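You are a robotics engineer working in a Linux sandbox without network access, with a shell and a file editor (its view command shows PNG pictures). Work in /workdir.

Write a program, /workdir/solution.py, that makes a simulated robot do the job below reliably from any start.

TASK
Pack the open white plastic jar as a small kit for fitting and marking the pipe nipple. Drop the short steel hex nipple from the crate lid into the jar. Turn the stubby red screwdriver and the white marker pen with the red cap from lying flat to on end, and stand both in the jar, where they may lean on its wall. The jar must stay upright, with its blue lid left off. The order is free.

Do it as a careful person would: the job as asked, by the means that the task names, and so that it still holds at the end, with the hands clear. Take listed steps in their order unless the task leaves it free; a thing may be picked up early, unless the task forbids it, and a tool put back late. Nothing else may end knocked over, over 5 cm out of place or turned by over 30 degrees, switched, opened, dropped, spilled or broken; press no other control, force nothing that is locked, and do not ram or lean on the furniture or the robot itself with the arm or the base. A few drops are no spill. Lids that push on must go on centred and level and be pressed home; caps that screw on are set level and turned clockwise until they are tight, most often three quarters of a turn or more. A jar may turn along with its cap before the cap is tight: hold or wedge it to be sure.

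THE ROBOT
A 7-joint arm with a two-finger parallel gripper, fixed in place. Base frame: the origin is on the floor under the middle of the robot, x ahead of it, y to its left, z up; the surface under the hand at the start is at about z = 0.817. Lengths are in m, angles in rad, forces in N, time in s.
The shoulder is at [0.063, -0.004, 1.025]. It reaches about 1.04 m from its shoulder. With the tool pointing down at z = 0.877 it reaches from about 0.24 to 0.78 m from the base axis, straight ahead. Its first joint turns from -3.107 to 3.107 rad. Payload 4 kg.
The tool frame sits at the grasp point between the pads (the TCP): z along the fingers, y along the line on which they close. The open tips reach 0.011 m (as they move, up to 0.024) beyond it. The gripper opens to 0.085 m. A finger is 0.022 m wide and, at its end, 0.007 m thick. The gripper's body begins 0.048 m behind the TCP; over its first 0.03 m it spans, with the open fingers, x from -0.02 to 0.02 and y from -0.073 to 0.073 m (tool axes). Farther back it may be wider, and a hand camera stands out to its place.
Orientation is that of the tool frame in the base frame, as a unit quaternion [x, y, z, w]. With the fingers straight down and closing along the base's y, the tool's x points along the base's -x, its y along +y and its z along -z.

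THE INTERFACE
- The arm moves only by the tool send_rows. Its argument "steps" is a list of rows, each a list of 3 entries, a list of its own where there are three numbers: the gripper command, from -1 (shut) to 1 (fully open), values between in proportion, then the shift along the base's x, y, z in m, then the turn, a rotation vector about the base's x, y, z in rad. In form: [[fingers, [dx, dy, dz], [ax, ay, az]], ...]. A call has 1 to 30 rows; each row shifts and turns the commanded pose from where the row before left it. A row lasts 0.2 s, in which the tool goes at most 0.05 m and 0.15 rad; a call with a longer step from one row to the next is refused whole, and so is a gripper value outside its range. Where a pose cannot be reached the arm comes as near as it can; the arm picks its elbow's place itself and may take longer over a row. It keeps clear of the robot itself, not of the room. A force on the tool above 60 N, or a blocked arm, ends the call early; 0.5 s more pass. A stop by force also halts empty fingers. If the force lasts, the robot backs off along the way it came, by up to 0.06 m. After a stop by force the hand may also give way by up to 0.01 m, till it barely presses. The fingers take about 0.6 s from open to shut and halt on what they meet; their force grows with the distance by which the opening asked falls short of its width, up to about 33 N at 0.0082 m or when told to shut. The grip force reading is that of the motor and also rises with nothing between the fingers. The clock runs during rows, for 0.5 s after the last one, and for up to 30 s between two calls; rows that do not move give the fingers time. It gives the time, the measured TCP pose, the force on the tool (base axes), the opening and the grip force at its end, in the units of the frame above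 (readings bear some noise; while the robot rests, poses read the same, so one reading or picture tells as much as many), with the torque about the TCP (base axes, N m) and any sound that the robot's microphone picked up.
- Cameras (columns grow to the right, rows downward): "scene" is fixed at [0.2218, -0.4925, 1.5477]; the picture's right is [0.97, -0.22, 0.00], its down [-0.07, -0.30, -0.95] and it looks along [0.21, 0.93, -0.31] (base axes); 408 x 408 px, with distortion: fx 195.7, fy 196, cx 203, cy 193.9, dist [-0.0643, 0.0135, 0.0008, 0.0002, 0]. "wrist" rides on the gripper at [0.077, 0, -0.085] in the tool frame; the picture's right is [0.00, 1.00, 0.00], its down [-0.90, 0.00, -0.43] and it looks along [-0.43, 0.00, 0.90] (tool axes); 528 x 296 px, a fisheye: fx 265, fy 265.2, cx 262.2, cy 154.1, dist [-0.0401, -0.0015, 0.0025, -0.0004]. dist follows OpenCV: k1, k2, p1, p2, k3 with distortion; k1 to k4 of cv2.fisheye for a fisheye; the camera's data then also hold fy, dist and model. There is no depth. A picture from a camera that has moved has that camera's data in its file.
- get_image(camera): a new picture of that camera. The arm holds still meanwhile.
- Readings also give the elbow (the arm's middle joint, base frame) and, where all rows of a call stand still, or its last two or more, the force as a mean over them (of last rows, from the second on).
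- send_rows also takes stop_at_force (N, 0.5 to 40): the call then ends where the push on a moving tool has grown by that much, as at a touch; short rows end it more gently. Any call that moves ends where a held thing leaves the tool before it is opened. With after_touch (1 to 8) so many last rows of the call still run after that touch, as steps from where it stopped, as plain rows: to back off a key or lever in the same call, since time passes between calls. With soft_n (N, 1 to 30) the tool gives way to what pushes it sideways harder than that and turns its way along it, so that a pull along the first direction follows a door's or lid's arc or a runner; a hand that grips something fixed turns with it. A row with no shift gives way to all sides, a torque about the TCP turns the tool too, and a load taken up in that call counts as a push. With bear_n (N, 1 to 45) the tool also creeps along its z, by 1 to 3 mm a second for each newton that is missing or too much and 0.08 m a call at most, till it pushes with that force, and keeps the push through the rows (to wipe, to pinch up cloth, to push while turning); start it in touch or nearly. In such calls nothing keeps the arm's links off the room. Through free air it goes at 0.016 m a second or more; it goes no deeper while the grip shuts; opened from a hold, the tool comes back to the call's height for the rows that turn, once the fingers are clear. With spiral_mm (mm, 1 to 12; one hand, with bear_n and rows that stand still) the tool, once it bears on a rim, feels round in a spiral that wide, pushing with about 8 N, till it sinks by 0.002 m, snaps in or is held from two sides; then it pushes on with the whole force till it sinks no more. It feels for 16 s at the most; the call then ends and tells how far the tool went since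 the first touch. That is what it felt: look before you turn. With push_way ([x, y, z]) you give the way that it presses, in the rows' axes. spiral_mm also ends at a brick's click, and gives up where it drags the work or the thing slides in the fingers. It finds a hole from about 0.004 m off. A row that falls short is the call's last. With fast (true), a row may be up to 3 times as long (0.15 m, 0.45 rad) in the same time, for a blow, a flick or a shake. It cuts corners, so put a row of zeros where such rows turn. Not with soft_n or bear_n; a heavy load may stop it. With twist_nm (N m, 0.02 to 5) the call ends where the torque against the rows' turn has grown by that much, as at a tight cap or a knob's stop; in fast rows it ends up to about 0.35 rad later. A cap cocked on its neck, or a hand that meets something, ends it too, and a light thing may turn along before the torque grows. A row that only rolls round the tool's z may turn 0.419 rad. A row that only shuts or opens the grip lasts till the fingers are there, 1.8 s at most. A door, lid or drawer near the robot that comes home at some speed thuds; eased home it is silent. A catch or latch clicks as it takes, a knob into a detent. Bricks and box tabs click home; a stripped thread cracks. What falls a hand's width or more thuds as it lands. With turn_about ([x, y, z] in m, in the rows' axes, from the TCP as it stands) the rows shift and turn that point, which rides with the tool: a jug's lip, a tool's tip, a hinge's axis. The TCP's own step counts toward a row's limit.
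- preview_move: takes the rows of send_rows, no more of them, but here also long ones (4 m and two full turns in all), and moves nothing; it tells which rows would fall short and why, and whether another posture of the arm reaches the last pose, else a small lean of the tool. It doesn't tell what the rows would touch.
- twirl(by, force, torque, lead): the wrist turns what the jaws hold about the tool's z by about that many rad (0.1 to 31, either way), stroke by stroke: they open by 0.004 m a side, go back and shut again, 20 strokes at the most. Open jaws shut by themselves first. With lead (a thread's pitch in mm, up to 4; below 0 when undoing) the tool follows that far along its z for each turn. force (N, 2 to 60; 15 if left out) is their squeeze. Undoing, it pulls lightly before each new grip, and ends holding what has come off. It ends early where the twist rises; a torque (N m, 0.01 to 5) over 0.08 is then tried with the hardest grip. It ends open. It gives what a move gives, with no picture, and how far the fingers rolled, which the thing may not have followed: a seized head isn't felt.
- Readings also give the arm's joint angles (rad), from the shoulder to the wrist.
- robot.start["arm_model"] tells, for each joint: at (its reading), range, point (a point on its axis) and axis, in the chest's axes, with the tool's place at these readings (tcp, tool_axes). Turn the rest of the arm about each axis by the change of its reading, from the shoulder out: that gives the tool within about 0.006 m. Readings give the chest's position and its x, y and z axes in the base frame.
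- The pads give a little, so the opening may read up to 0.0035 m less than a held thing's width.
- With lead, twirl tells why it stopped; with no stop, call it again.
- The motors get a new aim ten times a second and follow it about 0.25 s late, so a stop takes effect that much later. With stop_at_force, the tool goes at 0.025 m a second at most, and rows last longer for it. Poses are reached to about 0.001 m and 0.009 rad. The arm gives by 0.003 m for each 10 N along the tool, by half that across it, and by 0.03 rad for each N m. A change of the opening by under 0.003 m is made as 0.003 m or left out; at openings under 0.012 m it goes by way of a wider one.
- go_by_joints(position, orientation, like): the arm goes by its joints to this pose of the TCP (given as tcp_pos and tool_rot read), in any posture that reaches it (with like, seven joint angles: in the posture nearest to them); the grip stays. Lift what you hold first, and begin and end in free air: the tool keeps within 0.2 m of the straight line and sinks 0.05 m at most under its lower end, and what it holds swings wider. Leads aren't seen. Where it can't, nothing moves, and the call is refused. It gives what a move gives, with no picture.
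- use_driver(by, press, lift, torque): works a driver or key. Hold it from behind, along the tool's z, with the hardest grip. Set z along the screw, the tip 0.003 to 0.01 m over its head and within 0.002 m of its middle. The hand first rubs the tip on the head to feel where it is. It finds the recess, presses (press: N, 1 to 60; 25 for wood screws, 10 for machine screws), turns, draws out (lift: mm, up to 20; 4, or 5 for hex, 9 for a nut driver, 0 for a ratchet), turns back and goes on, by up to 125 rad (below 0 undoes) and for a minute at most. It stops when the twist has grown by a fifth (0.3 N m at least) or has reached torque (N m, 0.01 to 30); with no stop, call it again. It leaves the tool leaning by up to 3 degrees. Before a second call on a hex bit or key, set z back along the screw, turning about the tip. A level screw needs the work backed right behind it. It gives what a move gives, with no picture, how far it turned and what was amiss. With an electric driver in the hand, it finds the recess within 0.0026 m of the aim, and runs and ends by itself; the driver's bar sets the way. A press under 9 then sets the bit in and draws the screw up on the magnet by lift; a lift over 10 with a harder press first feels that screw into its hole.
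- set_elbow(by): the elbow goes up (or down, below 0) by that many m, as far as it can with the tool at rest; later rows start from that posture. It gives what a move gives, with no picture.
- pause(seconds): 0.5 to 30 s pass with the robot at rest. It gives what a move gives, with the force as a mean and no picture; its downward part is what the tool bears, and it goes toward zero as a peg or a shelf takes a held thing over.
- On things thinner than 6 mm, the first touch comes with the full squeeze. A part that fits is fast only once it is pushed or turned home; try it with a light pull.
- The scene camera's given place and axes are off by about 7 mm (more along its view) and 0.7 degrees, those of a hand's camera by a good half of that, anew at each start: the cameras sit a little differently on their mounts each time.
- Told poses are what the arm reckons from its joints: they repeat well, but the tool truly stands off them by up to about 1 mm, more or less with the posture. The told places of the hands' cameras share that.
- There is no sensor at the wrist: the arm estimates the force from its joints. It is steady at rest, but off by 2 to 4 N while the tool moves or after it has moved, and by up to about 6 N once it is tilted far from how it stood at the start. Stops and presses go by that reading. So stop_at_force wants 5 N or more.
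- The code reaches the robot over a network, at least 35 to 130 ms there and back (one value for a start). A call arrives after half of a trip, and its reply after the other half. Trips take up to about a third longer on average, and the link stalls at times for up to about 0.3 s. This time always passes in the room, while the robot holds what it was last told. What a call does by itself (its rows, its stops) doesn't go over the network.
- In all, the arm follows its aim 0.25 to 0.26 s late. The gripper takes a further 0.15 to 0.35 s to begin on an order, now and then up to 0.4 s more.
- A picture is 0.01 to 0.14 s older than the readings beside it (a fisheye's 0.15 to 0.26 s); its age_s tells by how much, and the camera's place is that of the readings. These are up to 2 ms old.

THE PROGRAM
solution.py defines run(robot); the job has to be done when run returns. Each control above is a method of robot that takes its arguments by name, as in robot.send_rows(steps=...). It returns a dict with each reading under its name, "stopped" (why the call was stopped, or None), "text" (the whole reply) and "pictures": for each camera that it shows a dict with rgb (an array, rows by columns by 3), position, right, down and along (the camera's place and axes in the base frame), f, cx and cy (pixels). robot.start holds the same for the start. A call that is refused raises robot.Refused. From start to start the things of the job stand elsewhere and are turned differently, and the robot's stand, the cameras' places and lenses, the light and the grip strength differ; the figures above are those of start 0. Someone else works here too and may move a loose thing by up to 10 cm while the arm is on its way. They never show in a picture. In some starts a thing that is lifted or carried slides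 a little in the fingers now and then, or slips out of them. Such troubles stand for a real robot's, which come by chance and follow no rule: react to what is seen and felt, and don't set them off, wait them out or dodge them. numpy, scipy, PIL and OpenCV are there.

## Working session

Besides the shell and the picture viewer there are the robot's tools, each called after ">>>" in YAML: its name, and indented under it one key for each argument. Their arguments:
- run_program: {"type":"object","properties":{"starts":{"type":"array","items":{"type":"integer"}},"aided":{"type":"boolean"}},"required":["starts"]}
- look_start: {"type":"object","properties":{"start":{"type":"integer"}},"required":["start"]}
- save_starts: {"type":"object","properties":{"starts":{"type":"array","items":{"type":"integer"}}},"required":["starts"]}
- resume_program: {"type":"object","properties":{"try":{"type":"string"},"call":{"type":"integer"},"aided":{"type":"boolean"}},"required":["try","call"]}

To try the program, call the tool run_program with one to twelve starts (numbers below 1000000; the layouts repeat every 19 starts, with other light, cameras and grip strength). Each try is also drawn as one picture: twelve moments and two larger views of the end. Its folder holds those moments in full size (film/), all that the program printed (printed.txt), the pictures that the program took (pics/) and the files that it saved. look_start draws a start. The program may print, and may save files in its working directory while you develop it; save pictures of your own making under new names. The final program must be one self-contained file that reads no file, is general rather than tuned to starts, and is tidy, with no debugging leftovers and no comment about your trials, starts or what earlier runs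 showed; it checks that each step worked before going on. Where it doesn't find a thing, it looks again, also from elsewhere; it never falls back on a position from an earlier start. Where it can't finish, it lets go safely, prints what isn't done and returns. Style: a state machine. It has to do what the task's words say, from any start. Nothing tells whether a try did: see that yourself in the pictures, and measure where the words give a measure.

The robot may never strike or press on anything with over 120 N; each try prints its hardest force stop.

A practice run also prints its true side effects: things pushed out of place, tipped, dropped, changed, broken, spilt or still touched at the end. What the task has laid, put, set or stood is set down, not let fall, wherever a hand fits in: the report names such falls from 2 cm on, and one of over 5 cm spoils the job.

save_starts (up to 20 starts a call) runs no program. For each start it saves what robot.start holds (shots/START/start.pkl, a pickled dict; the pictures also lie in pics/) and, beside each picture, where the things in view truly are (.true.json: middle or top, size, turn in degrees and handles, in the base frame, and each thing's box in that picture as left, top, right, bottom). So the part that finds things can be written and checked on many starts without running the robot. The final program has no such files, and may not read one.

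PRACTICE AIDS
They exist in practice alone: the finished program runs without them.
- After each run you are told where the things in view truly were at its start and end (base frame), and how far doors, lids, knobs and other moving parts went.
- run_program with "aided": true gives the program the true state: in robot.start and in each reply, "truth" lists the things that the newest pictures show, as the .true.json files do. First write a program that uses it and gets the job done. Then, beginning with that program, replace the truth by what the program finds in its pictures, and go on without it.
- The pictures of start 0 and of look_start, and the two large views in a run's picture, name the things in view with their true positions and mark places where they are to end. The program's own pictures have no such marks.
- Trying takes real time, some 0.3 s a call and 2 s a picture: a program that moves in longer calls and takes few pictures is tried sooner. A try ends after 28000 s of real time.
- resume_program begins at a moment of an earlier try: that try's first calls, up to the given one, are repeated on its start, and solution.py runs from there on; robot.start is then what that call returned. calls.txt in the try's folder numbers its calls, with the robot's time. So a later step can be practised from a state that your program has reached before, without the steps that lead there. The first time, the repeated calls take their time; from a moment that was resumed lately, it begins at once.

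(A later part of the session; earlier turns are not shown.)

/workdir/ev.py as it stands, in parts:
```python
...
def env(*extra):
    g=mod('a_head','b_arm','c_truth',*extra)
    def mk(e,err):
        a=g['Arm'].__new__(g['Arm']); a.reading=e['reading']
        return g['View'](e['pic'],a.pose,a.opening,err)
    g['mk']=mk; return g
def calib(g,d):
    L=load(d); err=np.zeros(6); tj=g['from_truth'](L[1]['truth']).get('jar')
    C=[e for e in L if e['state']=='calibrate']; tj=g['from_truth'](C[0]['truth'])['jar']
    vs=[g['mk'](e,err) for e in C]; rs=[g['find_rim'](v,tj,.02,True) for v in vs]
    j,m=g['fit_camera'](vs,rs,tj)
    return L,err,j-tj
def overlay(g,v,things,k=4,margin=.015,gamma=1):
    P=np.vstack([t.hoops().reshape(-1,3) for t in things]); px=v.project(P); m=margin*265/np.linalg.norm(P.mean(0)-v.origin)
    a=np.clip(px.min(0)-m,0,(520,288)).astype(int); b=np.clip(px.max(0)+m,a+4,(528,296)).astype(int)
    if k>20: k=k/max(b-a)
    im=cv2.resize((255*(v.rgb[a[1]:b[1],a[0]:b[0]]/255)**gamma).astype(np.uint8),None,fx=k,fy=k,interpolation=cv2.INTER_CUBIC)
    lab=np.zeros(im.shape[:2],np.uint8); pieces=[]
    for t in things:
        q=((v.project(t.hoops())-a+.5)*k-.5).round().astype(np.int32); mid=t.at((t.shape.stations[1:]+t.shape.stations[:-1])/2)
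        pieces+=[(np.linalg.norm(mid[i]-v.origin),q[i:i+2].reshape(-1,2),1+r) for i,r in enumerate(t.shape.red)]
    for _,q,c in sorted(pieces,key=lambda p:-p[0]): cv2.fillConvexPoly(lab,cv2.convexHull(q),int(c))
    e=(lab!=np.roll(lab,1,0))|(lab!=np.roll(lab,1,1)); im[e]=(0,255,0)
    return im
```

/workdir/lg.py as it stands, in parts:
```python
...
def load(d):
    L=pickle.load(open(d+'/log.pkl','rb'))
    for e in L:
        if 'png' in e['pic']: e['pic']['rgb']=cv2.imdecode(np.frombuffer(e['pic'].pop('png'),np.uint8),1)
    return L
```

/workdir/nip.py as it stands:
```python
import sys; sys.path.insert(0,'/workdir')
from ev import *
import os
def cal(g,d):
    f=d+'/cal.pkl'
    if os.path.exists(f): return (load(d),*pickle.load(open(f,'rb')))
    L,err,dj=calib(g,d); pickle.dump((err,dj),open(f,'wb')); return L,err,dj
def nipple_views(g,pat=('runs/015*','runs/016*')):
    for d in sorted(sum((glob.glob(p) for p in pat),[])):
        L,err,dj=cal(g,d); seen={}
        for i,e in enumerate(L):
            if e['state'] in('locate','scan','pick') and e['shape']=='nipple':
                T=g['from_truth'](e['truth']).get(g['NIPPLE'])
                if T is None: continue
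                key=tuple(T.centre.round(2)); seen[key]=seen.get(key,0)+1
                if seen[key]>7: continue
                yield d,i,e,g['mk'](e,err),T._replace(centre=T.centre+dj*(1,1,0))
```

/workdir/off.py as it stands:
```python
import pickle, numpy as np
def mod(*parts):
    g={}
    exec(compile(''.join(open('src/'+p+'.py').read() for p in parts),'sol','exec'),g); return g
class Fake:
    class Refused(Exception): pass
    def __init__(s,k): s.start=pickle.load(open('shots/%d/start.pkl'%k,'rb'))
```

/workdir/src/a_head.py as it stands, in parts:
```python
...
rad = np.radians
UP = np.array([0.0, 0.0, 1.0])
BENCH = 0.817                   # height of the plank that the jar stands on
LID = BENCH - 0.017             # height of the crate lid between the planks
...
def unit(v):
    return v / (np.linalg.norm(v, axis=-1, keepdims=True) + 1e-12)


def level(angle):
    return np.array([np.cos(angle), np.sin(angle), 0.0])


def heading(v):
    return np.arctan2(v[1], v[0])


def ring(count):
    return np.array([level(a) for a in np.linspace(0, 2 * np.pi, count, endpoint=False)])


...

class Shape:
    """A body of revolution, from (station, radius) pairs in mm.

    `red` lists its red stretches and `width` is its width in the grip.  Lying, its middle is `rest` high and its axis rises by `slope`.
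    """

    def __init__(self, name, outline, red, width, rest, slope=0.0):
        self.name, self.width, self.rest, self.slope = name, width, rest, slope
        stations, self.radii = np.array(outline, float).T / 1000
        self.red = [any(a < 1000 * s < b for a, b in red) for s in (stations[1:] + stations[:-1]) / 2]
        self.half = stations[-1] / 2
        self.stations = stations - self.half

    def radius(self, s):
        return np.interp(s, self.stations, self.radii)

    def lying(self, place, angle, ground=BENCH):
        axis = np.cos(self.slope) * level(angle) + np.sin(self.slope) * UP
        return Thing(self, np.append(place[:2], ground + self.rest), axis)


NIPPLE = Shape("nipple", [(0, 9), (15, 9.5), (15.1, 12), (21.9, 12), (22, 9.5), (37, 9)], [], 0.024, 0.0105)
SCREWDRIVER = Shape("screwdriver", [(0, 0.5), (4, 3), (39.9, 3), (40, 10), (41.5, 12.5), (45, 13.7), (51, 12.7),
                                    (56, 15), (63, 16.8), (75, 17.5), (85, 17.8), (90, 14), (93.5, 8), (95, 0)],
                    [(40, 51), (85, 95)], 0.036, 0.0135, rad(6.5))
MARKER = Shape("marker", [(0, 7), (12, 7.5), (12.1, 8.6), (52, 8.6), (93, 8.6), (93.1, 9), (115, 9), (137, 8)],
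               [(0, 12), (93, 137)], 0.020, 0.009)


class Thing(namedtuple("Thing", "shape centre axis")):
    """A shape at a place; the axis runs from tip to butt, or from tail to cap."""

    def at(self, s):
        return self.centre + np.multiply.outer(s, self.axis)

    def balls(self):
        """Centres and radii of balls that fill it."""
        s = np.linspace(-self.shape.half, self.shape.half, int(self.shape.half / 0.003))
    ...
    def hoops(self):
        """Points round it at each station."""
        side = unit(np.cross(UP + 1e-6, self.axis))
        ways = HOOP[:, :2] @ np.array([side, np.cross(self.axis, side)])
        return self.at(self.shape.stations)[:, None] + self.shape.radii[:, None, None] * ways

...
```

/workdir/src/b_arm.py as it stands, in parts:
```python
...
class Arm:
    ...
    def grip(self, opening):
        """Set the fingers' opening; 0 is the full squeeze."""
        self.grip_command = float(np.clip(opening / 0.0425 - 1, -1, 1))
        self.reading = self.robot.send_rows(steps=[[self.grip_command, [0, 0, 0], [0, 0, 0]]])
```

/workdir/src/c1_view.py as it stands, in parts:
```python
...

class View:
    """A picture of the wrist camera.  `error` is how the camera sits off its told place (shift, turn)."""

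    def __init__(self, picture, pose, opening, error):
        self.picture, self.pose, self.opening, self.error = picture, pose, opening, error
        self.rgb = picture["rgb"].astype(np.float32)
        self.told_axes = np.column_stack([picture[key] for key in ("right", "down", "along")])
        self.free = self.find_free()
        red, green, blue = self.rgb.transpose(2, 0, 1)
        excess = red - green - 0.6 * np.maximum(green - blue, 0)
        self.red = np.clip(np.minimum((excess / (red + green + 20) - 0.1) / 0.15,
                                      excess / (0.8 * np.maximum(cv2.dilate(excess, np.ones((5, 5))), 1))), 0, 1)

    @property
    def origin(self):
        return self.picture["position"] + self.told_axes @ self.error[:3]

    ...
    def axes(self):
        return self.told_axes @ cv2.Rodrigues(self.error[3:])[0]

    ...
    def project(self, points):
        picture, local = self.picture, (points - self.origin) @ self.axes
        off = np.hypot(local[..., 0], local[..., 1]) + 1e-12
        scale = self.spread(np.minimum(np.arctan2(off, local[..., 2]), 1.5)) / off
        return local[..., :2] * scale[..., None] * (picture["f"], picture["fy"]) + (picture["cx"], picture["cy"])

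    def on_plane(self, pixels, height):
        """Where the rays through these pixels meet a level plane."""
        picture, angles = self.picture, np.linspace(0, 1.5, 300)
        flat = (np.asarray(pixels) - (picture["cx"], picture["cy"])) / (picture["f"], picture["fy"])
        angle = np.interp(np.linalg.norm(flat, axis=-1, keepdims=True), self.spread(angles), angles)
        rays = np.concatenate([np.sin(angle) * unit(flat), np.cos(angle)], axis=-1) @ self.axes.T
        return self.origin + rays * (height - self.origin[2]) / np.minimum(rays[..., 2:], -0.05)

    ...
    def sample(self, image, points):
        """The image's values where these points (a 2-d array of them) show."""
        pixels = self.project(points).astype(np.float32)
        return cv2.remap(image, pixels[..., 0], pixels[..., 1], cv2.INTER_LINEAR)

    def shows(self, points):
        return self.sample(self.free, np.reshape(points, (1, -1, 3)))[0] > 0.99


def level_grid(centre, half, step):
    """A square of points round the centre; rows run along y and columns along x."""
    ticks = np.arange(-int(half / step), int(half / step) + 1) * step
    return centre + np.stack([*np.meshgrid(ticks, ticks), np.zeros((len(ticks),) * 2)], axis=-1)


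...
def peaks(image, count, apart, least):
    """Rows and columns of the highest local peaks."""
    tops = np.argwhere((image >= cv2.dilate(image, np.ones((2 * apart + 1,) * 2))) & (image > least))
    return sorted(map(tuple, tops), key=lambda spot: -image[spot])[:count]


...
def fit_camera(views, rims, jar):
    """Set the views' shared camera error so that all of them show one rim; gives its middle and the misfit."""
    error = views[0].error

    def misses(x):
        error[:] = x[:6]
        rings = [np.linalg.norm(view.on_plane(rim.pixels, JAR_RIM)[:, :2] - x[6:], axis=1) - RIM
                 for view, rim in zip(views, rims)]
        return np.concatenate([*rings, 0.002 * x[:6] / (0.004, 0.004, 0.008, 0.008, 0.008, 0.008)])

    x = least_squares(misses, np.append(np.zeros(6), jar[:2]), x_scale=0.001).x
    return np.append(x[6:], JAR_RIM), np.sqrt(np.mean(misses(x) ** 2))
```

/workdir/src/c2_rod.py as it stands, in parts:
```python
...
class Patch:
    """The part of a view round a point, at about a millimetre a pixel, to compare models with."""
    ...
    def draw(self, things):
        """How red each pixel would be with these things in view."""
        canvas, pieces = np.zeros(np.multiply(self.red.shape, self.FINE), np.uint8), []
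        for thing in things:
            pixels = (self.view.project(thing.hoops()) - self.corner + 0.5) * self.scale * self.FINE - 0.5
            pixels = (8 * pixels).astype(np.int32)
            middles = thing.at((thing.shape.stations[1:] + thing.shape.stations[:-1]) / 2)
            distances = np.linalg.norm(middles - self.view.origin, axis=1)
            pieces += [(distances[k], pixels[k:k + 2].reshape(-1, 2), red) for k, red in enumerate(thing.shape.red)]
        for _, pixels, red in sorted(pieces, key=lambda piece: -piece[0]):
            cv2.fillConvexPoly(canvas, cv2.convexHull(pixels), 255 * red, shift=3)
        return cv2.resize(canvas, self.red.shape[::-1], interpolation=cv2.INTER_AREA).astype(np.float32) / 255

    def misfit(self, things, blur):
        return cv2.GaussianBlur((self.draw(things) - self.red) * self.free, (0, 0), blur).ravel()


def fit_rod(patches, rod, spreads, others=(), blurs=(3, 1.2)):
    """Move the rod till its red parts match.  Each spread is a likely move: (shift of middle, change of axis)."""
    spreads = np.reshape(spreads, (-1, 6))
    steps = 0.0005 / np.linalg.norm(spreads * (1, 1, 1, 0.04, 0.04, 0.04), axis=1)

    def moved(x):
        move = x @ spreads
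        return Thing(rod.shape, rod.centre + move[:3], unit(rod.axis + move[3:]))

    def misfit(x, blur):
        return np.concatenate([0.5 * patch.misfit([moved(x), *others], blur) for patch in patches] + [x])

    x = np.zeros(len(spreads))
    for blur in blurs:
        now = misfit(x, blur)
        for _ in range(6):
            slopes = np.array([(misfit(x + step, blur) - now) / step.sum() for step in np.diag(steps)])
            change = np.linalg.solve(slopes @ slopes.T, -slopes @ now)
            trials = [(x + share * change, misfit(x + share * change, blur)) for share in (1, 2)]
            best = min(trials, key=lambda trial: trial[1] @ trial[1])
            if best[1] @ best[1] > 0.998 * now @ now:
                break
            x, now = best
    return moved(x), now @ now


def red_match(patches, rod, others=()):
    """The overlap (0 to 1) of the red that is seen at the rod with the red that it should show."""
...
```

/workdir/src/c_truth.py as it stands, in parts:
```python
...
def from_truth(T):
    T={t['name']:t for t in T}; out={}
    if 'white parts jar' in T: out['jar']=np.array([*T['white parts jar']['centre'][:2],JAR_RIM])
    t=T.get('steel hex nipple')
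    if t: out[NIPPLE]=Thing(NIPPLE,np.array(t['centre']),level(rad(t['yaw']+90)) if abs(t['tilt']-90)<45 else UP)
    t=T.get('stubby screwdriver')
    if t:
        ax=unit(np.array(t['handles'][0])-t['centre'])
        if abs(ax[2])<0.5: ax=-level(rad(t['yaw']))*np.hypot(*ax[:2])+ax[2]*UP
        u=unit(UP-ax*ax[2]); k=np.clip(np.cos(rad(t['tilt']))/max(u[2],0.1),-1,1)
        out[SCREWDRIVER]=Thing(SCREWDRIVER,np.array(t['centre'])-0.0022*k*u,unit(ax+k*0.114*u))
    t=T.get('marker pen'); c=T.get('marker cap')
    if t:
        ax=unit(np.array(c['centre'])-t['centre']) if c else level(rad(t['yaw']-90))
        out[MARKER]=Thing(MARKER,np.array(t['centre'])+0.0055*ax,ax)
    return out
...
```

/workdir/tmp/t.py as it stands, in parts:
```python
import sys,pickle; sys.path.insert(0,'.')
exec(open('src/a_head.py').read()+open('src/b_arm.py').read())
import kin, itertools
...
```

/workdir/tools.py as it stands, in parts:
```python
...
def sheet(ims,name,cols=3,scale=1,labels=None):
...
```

View /workdir/tmp/a.png

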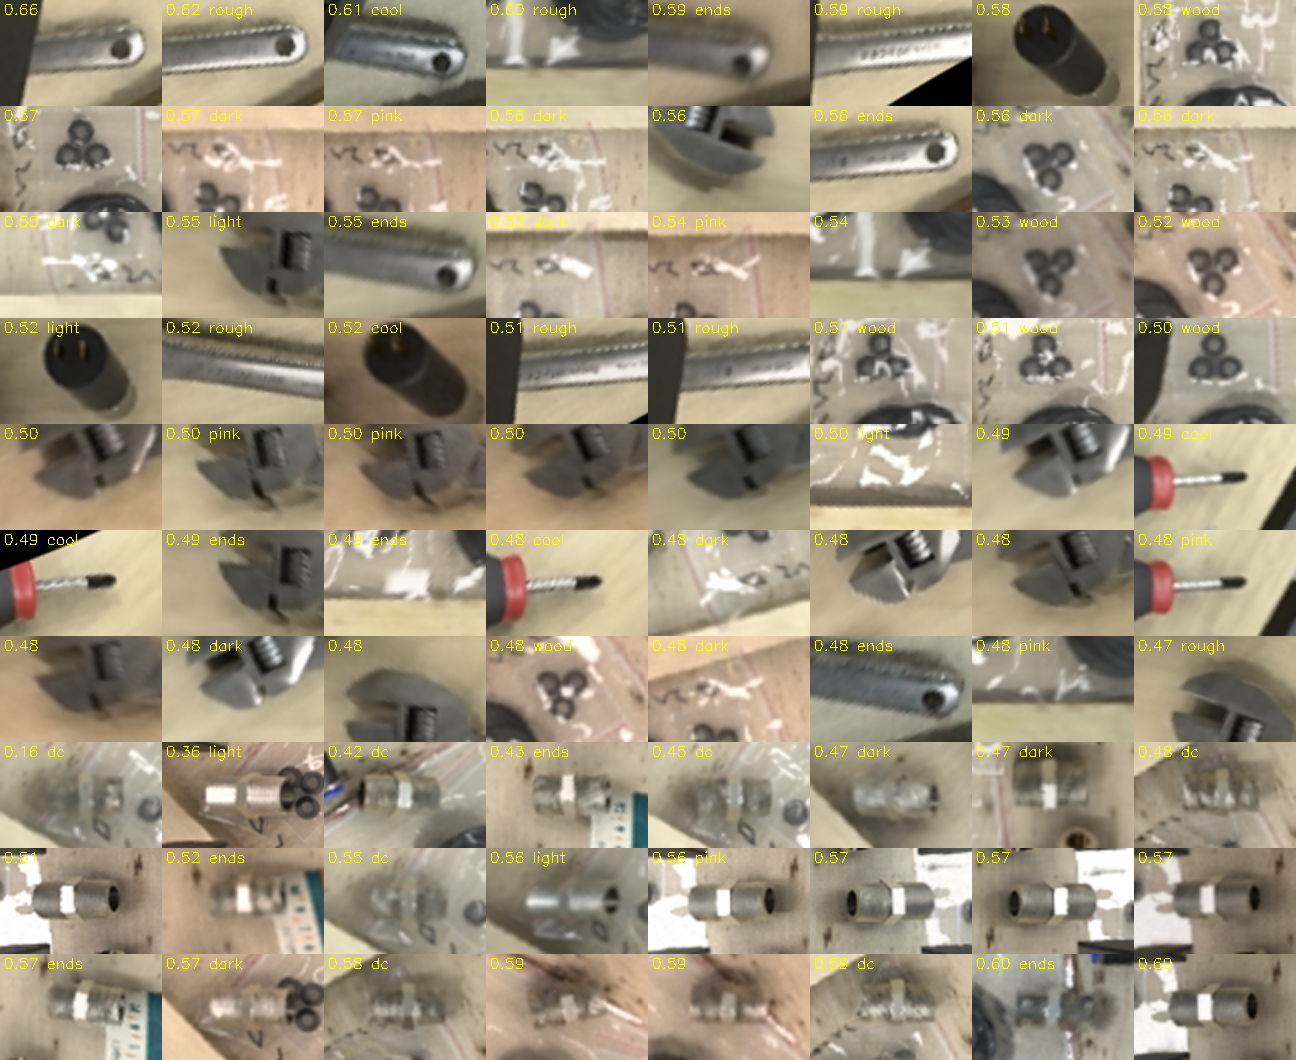

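```bash
cd /workdir && cat > tmp/t17.py <<'EOF'
import sys; sys.path.insert(0,'.')
from nip import *
g=env('c1_view','c2_rod'); globals().update(g)
ims=[]
for d in ['runs/015_start3','runs/015_start6','runs/015_start8']:
    L,err,dj=cal(g,d)
    E=[e for e in L if e['state'] in('locate','pick','carry') and e['shape']=='screwdriver']
    for e in [x for x in E if x['state']=='locate'][2:3]+[x for x in E if x['state']=='pick'][-1:]+[x for x in E if x['state']=='carry'][-2:]:
        v=mk(e,err); T=from_truth(e['truth']).get(SCREWDRIVER)
        if T is None: continue
        T=T._replace(centre=T.centre+dj)
        ims.append(overlay(g,v,[T],390,.012))
        v.rgb=np.dstack([v.red*255*(.5+.5*v.free)+60*(1-v.free)]*3).clip(0,255); ims.append(overlay(g,v,[T],390,.012))
sheet(ims[:16],'tmp/a.png',4)
EOF
python3 tmp/t17.py
```

```text
(no output)
```

View /workdir/tmp/a.png

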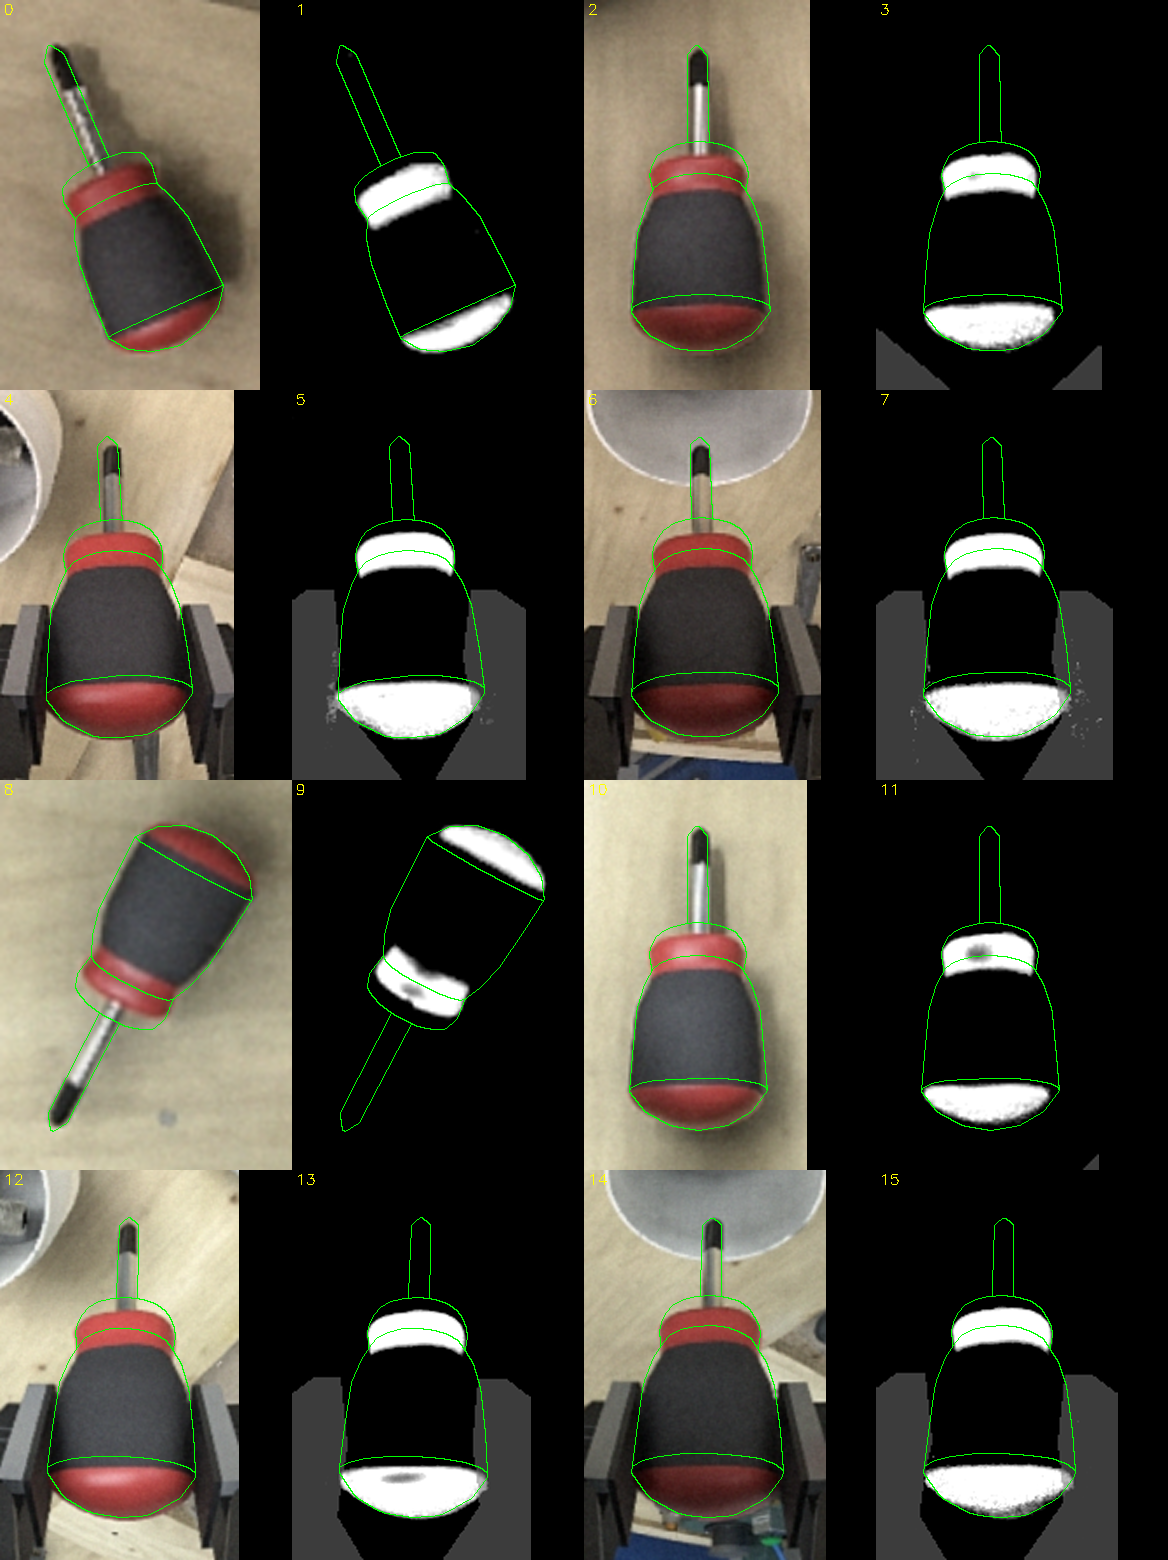

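```bash
cd /workdir && python3 - <<'EOF'
import re
s=open('src/c_truth.py').read()
s=s.replace("""        out[SCREWDRIVER]=Thing(SCREWDRIVER,np.array(t['centre'])-0.0022*k*u,unit(ax+k*0.114*u))""","""        if k>0.93 and t['tilt']<80:
            ax=level(heading(ax))*np.cos(rad(t['tilt']))+np.sign(ax[2]+1e-9)*np.sin(rad(t['tilt']))*UP; u=unit(UP-ax*ax[2]); k=1
        out[SCREWDRIVER]=Thing(SCREWDRIVER,np.array(t['centre'])-0.0022*k*u,unit(ax+k*0.114*u))""")
open('src/c_truth.py','w').write(s)
EOF
cat > tmp/t18.py <<'EOF'
import sys; sys.path.insert(0,'.')
from nip import *
from scipy.optimize import minimize
g=env('c1_view','c2_rod'); globals().update(g)
np.set_printoptions(precision=2,suppress=True,linewidth=200)
D=[]
for d in sorted(glob.glob('runs/015*')):
    L,err,dj=cal(g,d)
    E=[e for e in L if e['state'] in('locate','pick','carry') and e['shape']=='screwdriver']
    for e in [x for x in E if x['state']=='locate'][1:3]+[x for x in E if x['state']=='pick'][-2:]:
        v=mk(e,err); T=from_truth(e['truth']).get(SCREWDRIVER)
        if T is None or abs(T.axis[2]-.113)>.02: continue
        T=T._replace(centre=T.centre+dj); D.append([Patch(v,T.hoops().reshape(-1,3),.012),T,T])
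def shape(p):
    s1,s2,r0,r1,r2,s3,r3,r4,r5=p
    return Shape("screwdriver",[(0,.5),(4,3),(s1-.1,3),(s1,r0),(s1+3,r1),(s2,r2),(61,14.8),(68,16.5),(78,17.3),(s3,r3),(90.5,r4),(93.5,r5),(95,0)],[(s1-.05,s2),(s3,95)],.036,.0135,rad(6.5))
p=np.array([43.3,55.5,11,13,12.5,86.3,17,14,8.])
for it in range(3):
    S=shape(p); off=[]
    for x in D:
        r=x[1]._replace(shape=S); a=unit(r.axis*(1,1,0)); b=np.cross(UP,a)
        x[2],c=fit_rod([x[0]],r,[(*(.01*b),0,0,0),(0,0,0,*(.3*b)),(*(.01*a),0,0,0)],blurs=(1.5,)); off.append((x[2].centre-r.centre)@a)
    m=np.mean(off); print('along',np.array(off)*1000)
    for x in D: x[2]=x[2]._replace(centre=x[2].centre-m*unit(x[2].axis*(1,1,0)))
    f=lambda p: np.concatenate([x[0].misfit([x[2]._replace(shape=shape(p))],1.) for x in D])
    for k in range(4):
        r0=f(p); J=np.array([(f(p+.4*e)-f(p-.4*e))/.8 for e in np.eye(len(p))]); p=p+np.linalg.solve(J@J.T+np.eye(len(p))*2,-J@r0)
    print(p,r0@r0,np.array([red_match([x[0]],x[2]._replace(shape=shape(p))) for x in D]))
EOF
python3 tmp/t18.py
```

```text
along [-0.37 -0.15 -0.4  -0.43  0.13  0.07  0.15  0.2  -0.18 -0.46 -0.89 -1.11  0.85  0.4   0.26 -0.64  0.29  0.24 -0.19 -0.37 -0.76 -0.59]
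[44.   54.73 11.37 13.   11.72 86.31 16.46 13.24  4.4 ] 183.01506 [0.86 0.83 0.84 0.85 0.86 0.86 0.87 0.87 0.86 0.85 0.86 0.87 0.87 0.85 0.83 0.85 0.85 0.86 0.86 0.8  0.87 0.89]
along [-0.09 -0.02 -0.2  -0.28  0.35  0.26  0.25  0.3   0.04 -0.25 -0.84 -0.98  0.9   0.61  0.4  -0.53  0.5   0.43  0.01 -0.16 -0.61 -0.52]
[43.96 54.69 11.26 13.05 11.59 86.3  16.37 13.36  4.11] 178.2572 [0.86 0.83 0.84 0.85 0.86 0.86 0.87 0.87 0.86 0.85 0.87 0.87 0.88 0.86 0.83 0.85 0.85 0.86 0.86 0.8  0.87 0.89]
along [-0.11 -0.06 -0.22 -0.33  0.33  0.28  0.26  0.3   0.06 -0.23 -0.75 -1.    0.92  0.68  0.41 -0.52  0.53  0.43  0.01 -0.04 -0.67 -0.54]
[43.94 54.69 11.22 13.06 11.58 86.31 16.37 13.34  4.08] 176.55995 [0.86 0.83 0.84 0.85 0.86 0.86 0.87 0.87 0.86 0.85 0.86 0.87 0.88 0.86 0.83 0.85 0.85 0.86 0.86 0.81 0.87 0.89]
```

```bash
cd /workdir && cp -r src src_bak1 && python3 - <<'EOF'
s=open('src/a_head.py').read()
a=s.index('class Shape:'); b=s.index('class Thing(')
s=s[:a]+'''class Shape:
    """A body of revolution, from (station in mm, radius in mm, colour from there on).

    `width` is its width in the grip.  Lying, its middle is `rest` high and its axis rises by `slope`.
    """

    def __init__(self, name, outline, width, rest, slope=0.0):
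        self.name, self.width, self.rest, self.slope = name, width, rest, slope
        stations, radii, colours = zip(*outline)
        self.half = stations[-1] / 2000
        self.stations, self.radii = np.divide(stations, 1000) - self.half, np.divide(radii, 1000)
        self.colours = np.array(colours[:-1])

    def radius(self, s):
        return np.interp(s, self.stations, self.radii)

    def lying(self, place, angle, ground=BENCH):
        axis = np.cos(self.slope) * level(angle) + np.sin(self.slope) * UP
        return Thing(self, np.append(place[:2], ground + self.rest), axis)


STEEL, RED, BLACK, WHITE = range(4)
NIPPLE = Shape("nipple", [(0, 9, STEEL), (15, 9.5, STEEL), (15.1, 12, STEEL), (21.9, 12, STEEL), (22, 9.5, STEEL),
                          (37, 9, None)], 0.024, 0.0105)
SCREWDRIVER = Shape("screwdriver", [(0, 0.5, STEEL), (4, 3, STEEL), (43.8, 3, RED), (43.9, 11.2, RED), (47, 13, RED),
                                    (54.7, 11.8, BLACK), (61, 14.8, BLACK), (68, 16.5, BLACK), (78, 17.5, BLACK),
                                    (86.3, 16.5, RED), (90.5, 13.3, RED), (93.5, 5, RED), (95, 0, None)],
                    0.036, 0.0135, rad(6.5))
MARKER = Shape("marker", [(0, 7, RED), (12, 7.5, WHITE), (12.1, 8.6, WHITE), (52, 8.6, WHITE), (93, 8.6, RED),
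                          (93.1, 9, RED), (115, 9, RED), (137, 8, None)], 0.020, 0.009)
RODS = (SCREWDRIVER, MARKER)


'''+s[b:]
open('src/a_head.py','w').write(s)

s=open('src/c1_view.py').read()
s=s.replace('''class View:
    """A picture of the wrist camera.  `error` is how the camera sits off its told place (shift, turn)."""

    def __init__(self, picture, pose, opening, error):
        self.picture, self.pose, self.opening, self.error = picture, pose, opening, error
        self.rgb = picture["rgb"].astype(np.float32)
''','''class Camera:
    """What is learnt about the wrist camera by looking at the jar."""

    def __init__(self):
        self.error = np.zeros(6)    # how it sits off its told place: shift and turn
        self.white = np.ones(3)     # its colour cast
        self.plank = None           # how cool in colour the bench's plank looks


class View:
    """A picture of the wrist camera."""

    def __init__(self, picture, pose, opening, camera):
        self.picture, self.pose, self.opening, self.camera = picture, pose, opening, camera
        self.rgb = picture["rgb"].astype(np.float32)
        self.smooth = cv2.GaussianBlur(self.rgb, (0, 0), 0.8)
''')
s=s.replace("self.told_axes @ self.error[:3]","self.told_axes @ self.camera.error[:3]").replace("cv2.Rodrigues(self.error[3:])","cv2.Rodrigues(self.camera.error[3:])")
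s=s.replace("error = views[0].error","error = views[0].camera.error")
s=s.replace('''    def shows(self, points):
''','''    def tones(self, points):
        """How light, how cool (blue against yellow) and how pink the picture is at these points, as logarithms."""
        red, green, blue = ((self.sample(self.smooth, points) + 8) / self.camera.white).transpose(2, 0, 1)
        return np.log([(red + green + blue) / 3, 2 * blue / (red + green), red / green]).astype(np.float32)

    def shows(self, points):
''')
open('src/c1_view.py','w').write(s)

s=open('src/c2_rod.py').read()
s=s.replace("for k, red in enumerate(thing.shape.red)]","\n                       for k, red in enumerate(thing.shape.colours == RED)]").replace("reshape(-1, 2), red) \n","reshape(-1, 2), red)\n").replace("255 * red, shift=3","255 * int(red), shift=3")
s=s.replace("for share in (1, 2)]","for share in (0.4, 1, 2)]")
open('src/c2_rod.py','w').write(s)
s=open('ev.py').read()
s=s.replace("err=np.zeros(6); tj","err=g['Camera'](); tj").replace("for i,r in enumerate(t.shape.red)","for i,r in enumerate(t.shape.colours)")
s=s.replace("    return L,err,j-tj","    g['learn_colours'](vs,j)\n    return L,err,j-tj")
open('ev.py','w').write(s)
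s=open('nip.py').read()
s=s.replace("""    if os.path.exists(f): return (load(d),*pickle.load(open(f,'rb')))
    L,err,dj=calib(g,d); pickle.dump((err,dj),open(f,'wb')); return L,err,dj""","""    if os.path.exists(f):
        c=g['Camera'](); c.__dict__,dj=pickle.load(open(f,'rb')); return load(d),c,dj
    L,err,dj=calib(g,d); pickle.dump((err.__dict__,dj),open(f,'wb')); return L,err,dj""")
open('nip.py','w').write(s)
EOF
rm runs/*/cal.pkl
cat >> src/c1_view.py <<'EOF'


def learn_colours(views, jar):
    """Take the camera's white from the jar's wall, and the plank's colour from round the jar's foot."""
    camera = views[0].camera
    wall = np.vstack([view.sample(view.smooth, jar + 0.036 * ring(40)[None])[0] for view in views]) + 8
    camera.white = np.median(wall / wall.mean(axis=1, keepdims=True), axis=0)
    around = np.append(jar[:2], BENCH) + 0.09 * ring(60)
    camera.plank = np.percentile(np.concatenate([view.tones(around[None])[1, 0, view.shows(around)] for view in views]), 25)
EOF
cat > src/c3_nipple.py <<'EOF'


# ------------------------------------------------------------------ finding the nipple

STRIPE = 0.0165                 # height above the ground at which the nipple's top is seen


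def soft(margin):
    return np.clip(margin / 0.003 + 0.5, 0, 1)


def stripe_match(view, grid, angles):
    """For each heading and point of the grid, how well the colours correlate with a nipple's.

    The steel mirrors the grey ceiling along its top and the warm wood down its flanks.
    """
    cool, free = view.tones(grid)[1], view.sample(view.free, grid)
    offsets, matches = level_grid(np.zeros(3), 0.026, grid[0, 1, 0] - grid[0, 0, 0]), []
    for angle in angles:
        along, across = np.abs(offsets @ level(angle)), np.abs(offsets @ level(angle + np.pi / 2))
        window = soft(0.022 - along) * soft(0.013 - across)
        stripe = soft(0.0172 - along) * (soft(0.0055 - across) - 0.25 * soft(0.002 - np.abs(across - 0.0085)))
        seen, c, cc, s, ss, cs = (cv2.filter2D(free * cool ** a, -1, window * stripe ** b / window.sum())
                                  for a, b in ((0, 0), (1, 0), (2, 0), (0, 1), (0, 2), (1, 1)))
        spreads = (np.abs(seen * cc - c * c) + 0.012 ** 2) * (np.abs(seen * ss - s * s) + 1e-4)
        matches.append((seen * cs - c * s) / np.sqrt(spreads) * (seen > 0.85))
    return np.array(matches)


def steel_doubt(view, nipple):
    """0 where the stripe is grey, threaded, short and on wood; more for each way in which it is not."""
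    along, across = np.meshgrid(np.arange(-36, 37), np.arange(-20, 21))
    points = nipple.at(along / 1000) + across[..., None] / 1000 * np.cross(UP, nipple.axis) + (STRIPE - NIPPLE.rest) * UP
    tones, across = view.tones(points), np.abs(across)
    middle, sides = across < 4, across > 13
    top, wood = (np.median(tones[:, part & (np.abs(along) < 16)], axis=1) for part in (middle, sides))
    beyond = max(np.median(tones[1, middle & end]) - np.median(tones[1, sides & end]) for end in (along > 25, along < -25))
    body = (np.abs(along) < 19) & (across < 11)
    checks = [(top[1], -0.05, 0.03, 0.04), (top[2], -0.008, 0.024, 0.025), (tones[2, body].std(), 0, 0.04, 0.03),
              (wood[1], -0.25, -0.05, 0.05), (wood[2], 0.025, 0.085, 0.04),
              (top[0] - wood[0], -0.45, 0.25, 0.4), (np.percentile(tones[0, body], 10) - wood[0], -0.7, -0.15, 0.25),
              ((tones[0] - cv2.blur(tones[0], (9, 1)))[body].std(), 0.04, 0.25, 0.03),
              (beyond / max(top[1] - wood[1], 0.06), -9, 0.5, 0.6)]
    if DEBUG: return [c[0] for c in checks]
    return sum(max(low - value, value - high, 0) / scale for value, low, high, scale in checks)


def find_nipples(views, near, reach, grounds, angles=rad(np.arange(0, 180, 15))):
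    """Scores (1 at best) and poses of what looks like a lying nipple within reach of a point, the best first."""
    found = []
    for ground in grounds:
        grid = level_grid(np.append(near[:2], ground + STRIPE), reach + 0.026, 0.0015 if reach > 0.05 else 0.001)
        matches = np.mean([stripe_match(view, grid, angles) for view in views], axis=0)
        for spot in peaks(matches.max(axis=0) * (np.linalg.norm((grid - near)[..., :2], axis=2) < reach), 25, 6, 0.35):
            profile = matches[:, spot[0], spot[1]]
            weights = np.maximum(profile - 0.85 * profile.max(), 0)
            nipple = NIPPLE.lying(grid[spot], np.angle(weights @ np.exp(2j * angles)) / 2, ground)
            found.append((profile.max() - 0.3 * np.mean([steel_doubt(view, nipple) for view in views]), nipple))
    return sorted(found, key=lambda find: -find[0])
DEBUG=False
EOF
cat > tmp/t19.py <<'EOF'
import sys; sys.path.insert(0,'.')
from nip import *
g=env('c1_view','c2_rod','c3_nipple'); globals().update(g)
np.set_printoptions(precision=3,suppress=True,linewidth=200)
R=[]
for d,i,e,v,T in nipple_views(g):
    if e['state']=='pick': continue
    t0=time.process_time(); F=find_nipples([v],v.origin,.25,[LID]); t0=time.process_time()-t0
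    Tp=v.on_plane(v.project(T.centre+.006*UP),LID+STRIPE); got=False
    for k,(s,n) in enumerate(F[:6]):
        off=np.linalg.norm((n.centre-Tp)[:2]); g['DEBUG']=True; f=steel_doubt(v,n); g['DEBUG']=False
        a=unit(n.axis); Q=n.centre+.006*UP+np.arange(-40,41)[None,:,None]*.001*a+np.arange(-26,27)[:,None,None]*.001*np.cross(UP,a)
        R.append(dict(d=d,i=i,s=s,true=off<.012,off=off,rank=k,f=f,im=v.sample(v.rgb,Q).astype(np.uint8))); got|=off<.012
    if not got: print('missed',d,i,e['state'],np.linalg.norm((v.origin-T.centre)[:2]).round(2),v.shows(T.at(np.array([-.02,0,.02]))))
print(t0)
Tr=sorted([r for r in R if r['true']],key=lambda r:r['s']); Fa=sorted([r for r in R if r['off']>.025],key=lambda r:-r['s'])
print(np.percentile([r['s'] for r in Tr],[0,2,5,10,20,50,90]),np.bincount([r['rank'] for r in Tr]))
print(np.percentile([r['f'] for r in Tr],[0,2,10,50,90,98,100],axis=0))
B=Fa[:32]+Tr[:32]
sheet([r['im'] for r in B],'tmp/a.png',8,2,['%.2f'%r['s'] for r in B])
EOF
time python3 tmp/t19.py
```

```text
missed runs/015_start2 7 locate 0.51 [ True  True  True]
missed runs/016_start11 31 scan 0.13 [False False  True]
missed runs/016_start13 7 locate 0.42 [False False False]
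missed runs/016_start13 18 scan 0.12 [ True False False]
missed runs/016_start13 56 locate 0.01 [ True  True  True]
missed runs/016_start25 25 scan 0.14 [False False False]
missed runs/016_start25 28 locate 0.0 [ True  True  True]
missed runs/016_start25 29 locate 0.03 [ True  True  True]
missed runs/016_start25 30 locate 0.04 [ True  True  True]
missed runs/016_start25 32 scan 0.16 [ True  True  True]
missed runs/016_start9 17 scan 0.1 [ True  True  True]
0.6377277240000012
[0.103 0.262 0.408 0.573 0.657 0.78  0.855] [131   4   4   2   2]
[[-0.071 -0.001  0.016 -0.196  0.034 -0.526 -0.651  0.029 -0.237]
 [-0.056  0.004  0.017 -0.191  0.035 -0.469 -0.605  0.039 -0.203]
 [-0.046  0.006  0.018 -0.18   0.04  -0.325 -0.57   0.046 -0.027]
 [-0.034  0.011  0.024 -0.115  0.062 -0.073 -0.398  0.065  0.055]
 [-0.022  0.016  0.027 -0.079  0.069  0.079 -0.216  0.09   0.396]
 [-0.008  0.025  0.034 -0.067  0.075  0.252 -0.096  0.107  1.295]
 [ 0.009  0.029  0.039 -0.062  0.083  0.386  0.015  0.281  1.657]]
real	1m25.434s
user	1m24.993s
sys	0m0.788s
```

View /workdir/tmp/a.png

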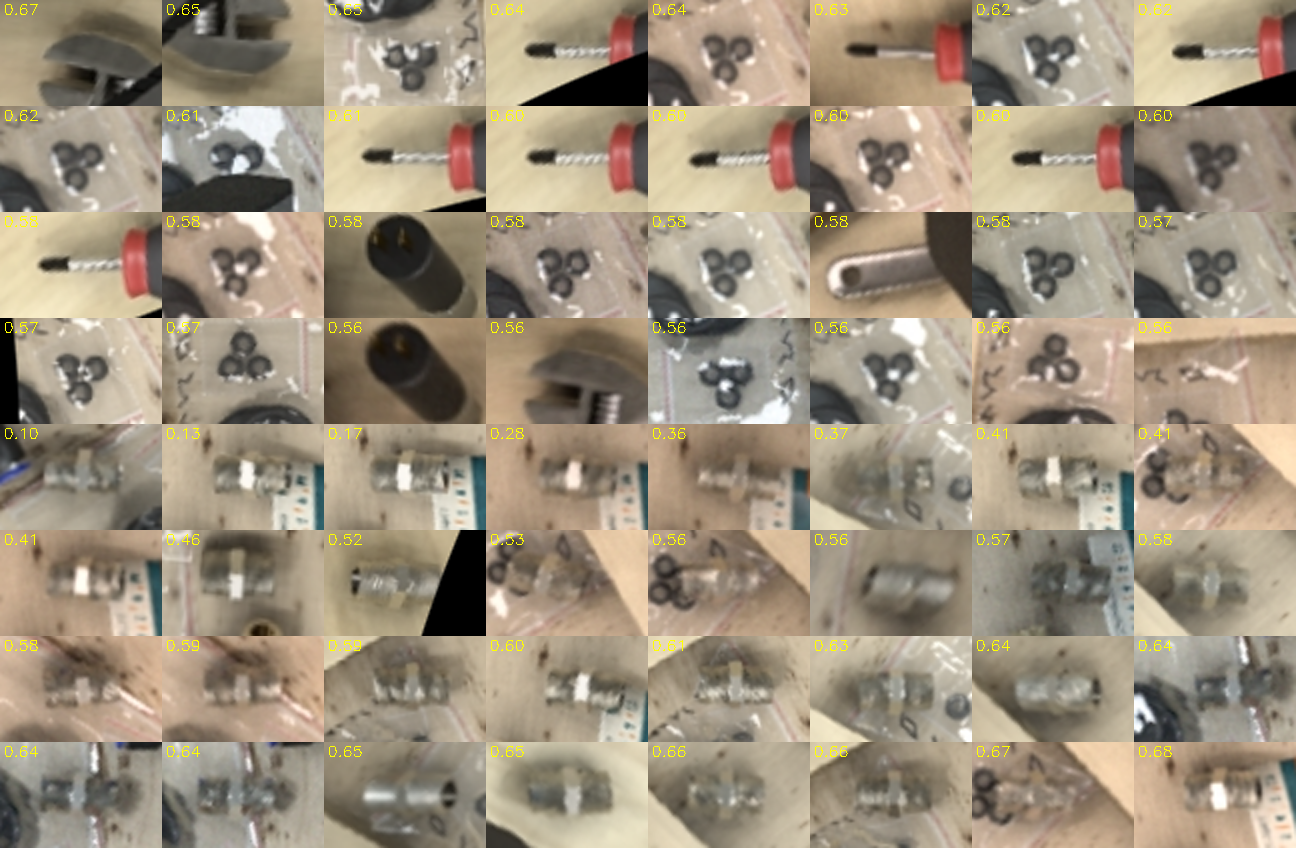

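```bash
cd /workdir && cat > tmp/t20.py <<'EOF'
import sys; sys.path.insert(0,'.')
from nip import *
g=env('c1_view','c2_rod','c3_nipple'); globals().update(g)
g['steel_doubt']=lambda v,n:0
R=[]; last=None; grp=[]
along, across = np.meshgrid(np.arange(-40, 41), np.arange(-24, 25))
def pack(v,n):
    P=n.at(along/1000)+across[...,None]/1000*np.cross(UP,n.axis)+.006*UP
    return v.tones(P).astype(np.float16),v.sample(v.rgb,P).astype(np.uint8)
for d,i,e,v,T in nipple_views(g):
    if e['state']=='pick': continue
    key=(d,tuple(T.centre.round(2)))
    if key!=last: grp=[]; last=key
    if np.linalg.norm((v.origin-T.centre)[:2])<.2: grp.append(v)
    F=find_nipples([v],v.origin,.25,[LID]); Tp=v.on_plane(v.project(T.centre+.006*UP),LID+STRIPE)
    for k,(s,n) in enumerate(F):
        off=np.linalg.norm((n.centre-Tp)[:2])
        R.append(dict(d=d,i=i,s=s,off=off,multi=False,p=[pack(v,n)]))
    if len(grp)==3:
        for k,(s,n) in enumerate(find_nipples(grp,T.centre,.2,[LID,BENCH])):
            R.append(dict(d=d,i=i,s=s,off=np.linalg.norm(n.centre-T.centre),multi=True,p=[pack(w,n) for w in grp]))
pickle.dump(R,open('tmp/R.pkl','wb')); print(len(R))
EOF
time python3 tmp/t20.py
cat > tmp/t21.py <<'EOF'
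import sys; sys.path.insert(0,'.')
from tools import *
np.set_printoptions(precision=3,suppress=True,linewidth=220)
R=pickle.load(open('tmp/R.pkl','rb'))
along, side = np.meshgrid(np.arange(-40, 41), np.arange(-24, 25)); across=abs(side); au=abs(along)
middle,sides=across<4,(across>13)&(across<21); body=(au<19)&(across<11); topm=middle&(au<15)
def feats(tones):
    tones=tones.astype(np.float32)
    top,wood=np.median(tones[:,topm],axis=1),np.median(tones[:,sides&(au<16)],axis=1)
    ends=[(along>25)&(along<37),(along<-25)&(along>-37)]
    c=max(top[1]-wood[1],.06)
    beyond=[(np.median(tones[1,middle&e])-np.median(tones[1,sides&e]))/c for e in ends]
    same=[np.linalg.norm((np.median(tones[:,middle&e],axis=1)-top)/(.4,.08,.04)) for e in ends]
    quads=[tones[1,(a*along>3)&(au<17)&(b*side>7)&(across<12)].mean() for a in(1,-1) for b in(1,-1)]
    q2=[np.median(tones[0,(a*along>0)&(au<17)&(b*side>14)&(across<21)]) for a in(1,-1) for b in(1,-1)]
    fl=[np.mean(tones[0,(a*along>4)&(au<17)&(b*side>5)&(across<10)]) for a in(1,-1) for b in(1,-1)]
    return dict(cool=top[1],pink=top[2],pstd=tones[2,body].std(),wcool=wood[1],wpink=wood[2],light=top[0]-wood[0],dark=np.percentile(tones[0,body],10)-wood[0],
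      black=np.percentile(tones[0,topm],5)-wood[0],rough=(tones[0]-cv2.blur(tones[0],(9,1)))[body].std(),beyond=max(min(b,1.5-s) for b,s in zip(beyond,same)),quad=top[1]-max(quads),quadr=np.ptp(quads),
      red=max(np.median(tones[2,middle&e]) for e in ends),q2=np.ptp(q2),flank=max(fl)-wood[0],flankr=np.ptp(fl),dc=top[1]-wood[1],hexl=np.median(tones[0,(au<3)&(across<5)])-np.median(tones[0,body]))
for r in R: r['f']=[feats(t) for t,_ in r['p']]
names=list(R[0]['f'][0]); print(names)
pickle.dump([(r['s'],r['off'],r['multi'],r['f'],r['p'][0][1],r['d'],r['i']) for r in R],open('tmp/F.pkl','wb'))
T=np.array([list(f.values()) for r in R if r['off']<.006 and not r['multi'] for f in r['f']]); P=np.percentile(T,[0,2,5,50,95,98,100],axis=0)
for k,n in enumerate(names): print('%8s'%n,P[:,k])
EOF
python3 tmp/t21.py
```

```text
5121
['cool', 'pink', 'pstd', 'wcool', 'wpink', 'light', 'dark', 'black', 'rough', 'beyond', 'quad', 'quadr', 'red', 'q2', 'flank', 'flankr', 'dc', 'hexl']
    cool [-0.071 -0.056 -0.047 -0.032 -0.016 -0.005  0.009]
    pink [-0.004  0.003  0.005  0.011  0.018  0.025  0.027]
    pstd [0.016 0.017 0.017 0.024 0.03  0.034 0.039]
   wcool [-0.196 -0.191 -0.184 -0.115 -0.075 -0.071 -0.065]
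   wpink [0.034 0.035 0.039 0.062 0.073 0.076 0.083]
   light [-0.525 -0.471 -0.377 -0.074  0.156  0.259  0.383]
    dark [-0.65  -0.607 -0.594 -0.405 -0.194 -0.096  0.018]
   black [-0.734 -0.671 -0.638 -0.402 -0.099  0.029  0.162]
   rough [0.029 0.039 0.043 0.065 0.095 0.104 0.281]
  beyond [-1.175 -0.855 -0.761 -0.077  0.122  0.272  0.726]
    quad [0.032 0.037 0.045 0.085 0.154 0.162 0.168]
   quadr [0.005 0.011 0.015 0.041 0.088 0.095 0.118]
     red [0.031 0.039 0.041 0.063 0.081 0.083 0.097]
      q2 [0.02  0.066 0.091 0.281 0.649 0.738 1.018]
   flank [-0.316 -0.288 -0.271 -0.119  0.043  0.104  0.456]
  flankr [0.034 0.054 0.087 0.237 0.431 0.453 0.567]
      dc [0.005 0.033 0.039 0.083 0.154 0.164 0.181]
    hexl [-0.098 -0.043 -0.024  0.137  0.478  0.563  0.59 ]
real	3m20.907s
user	3m19.639s
sys	0m1.778s
```

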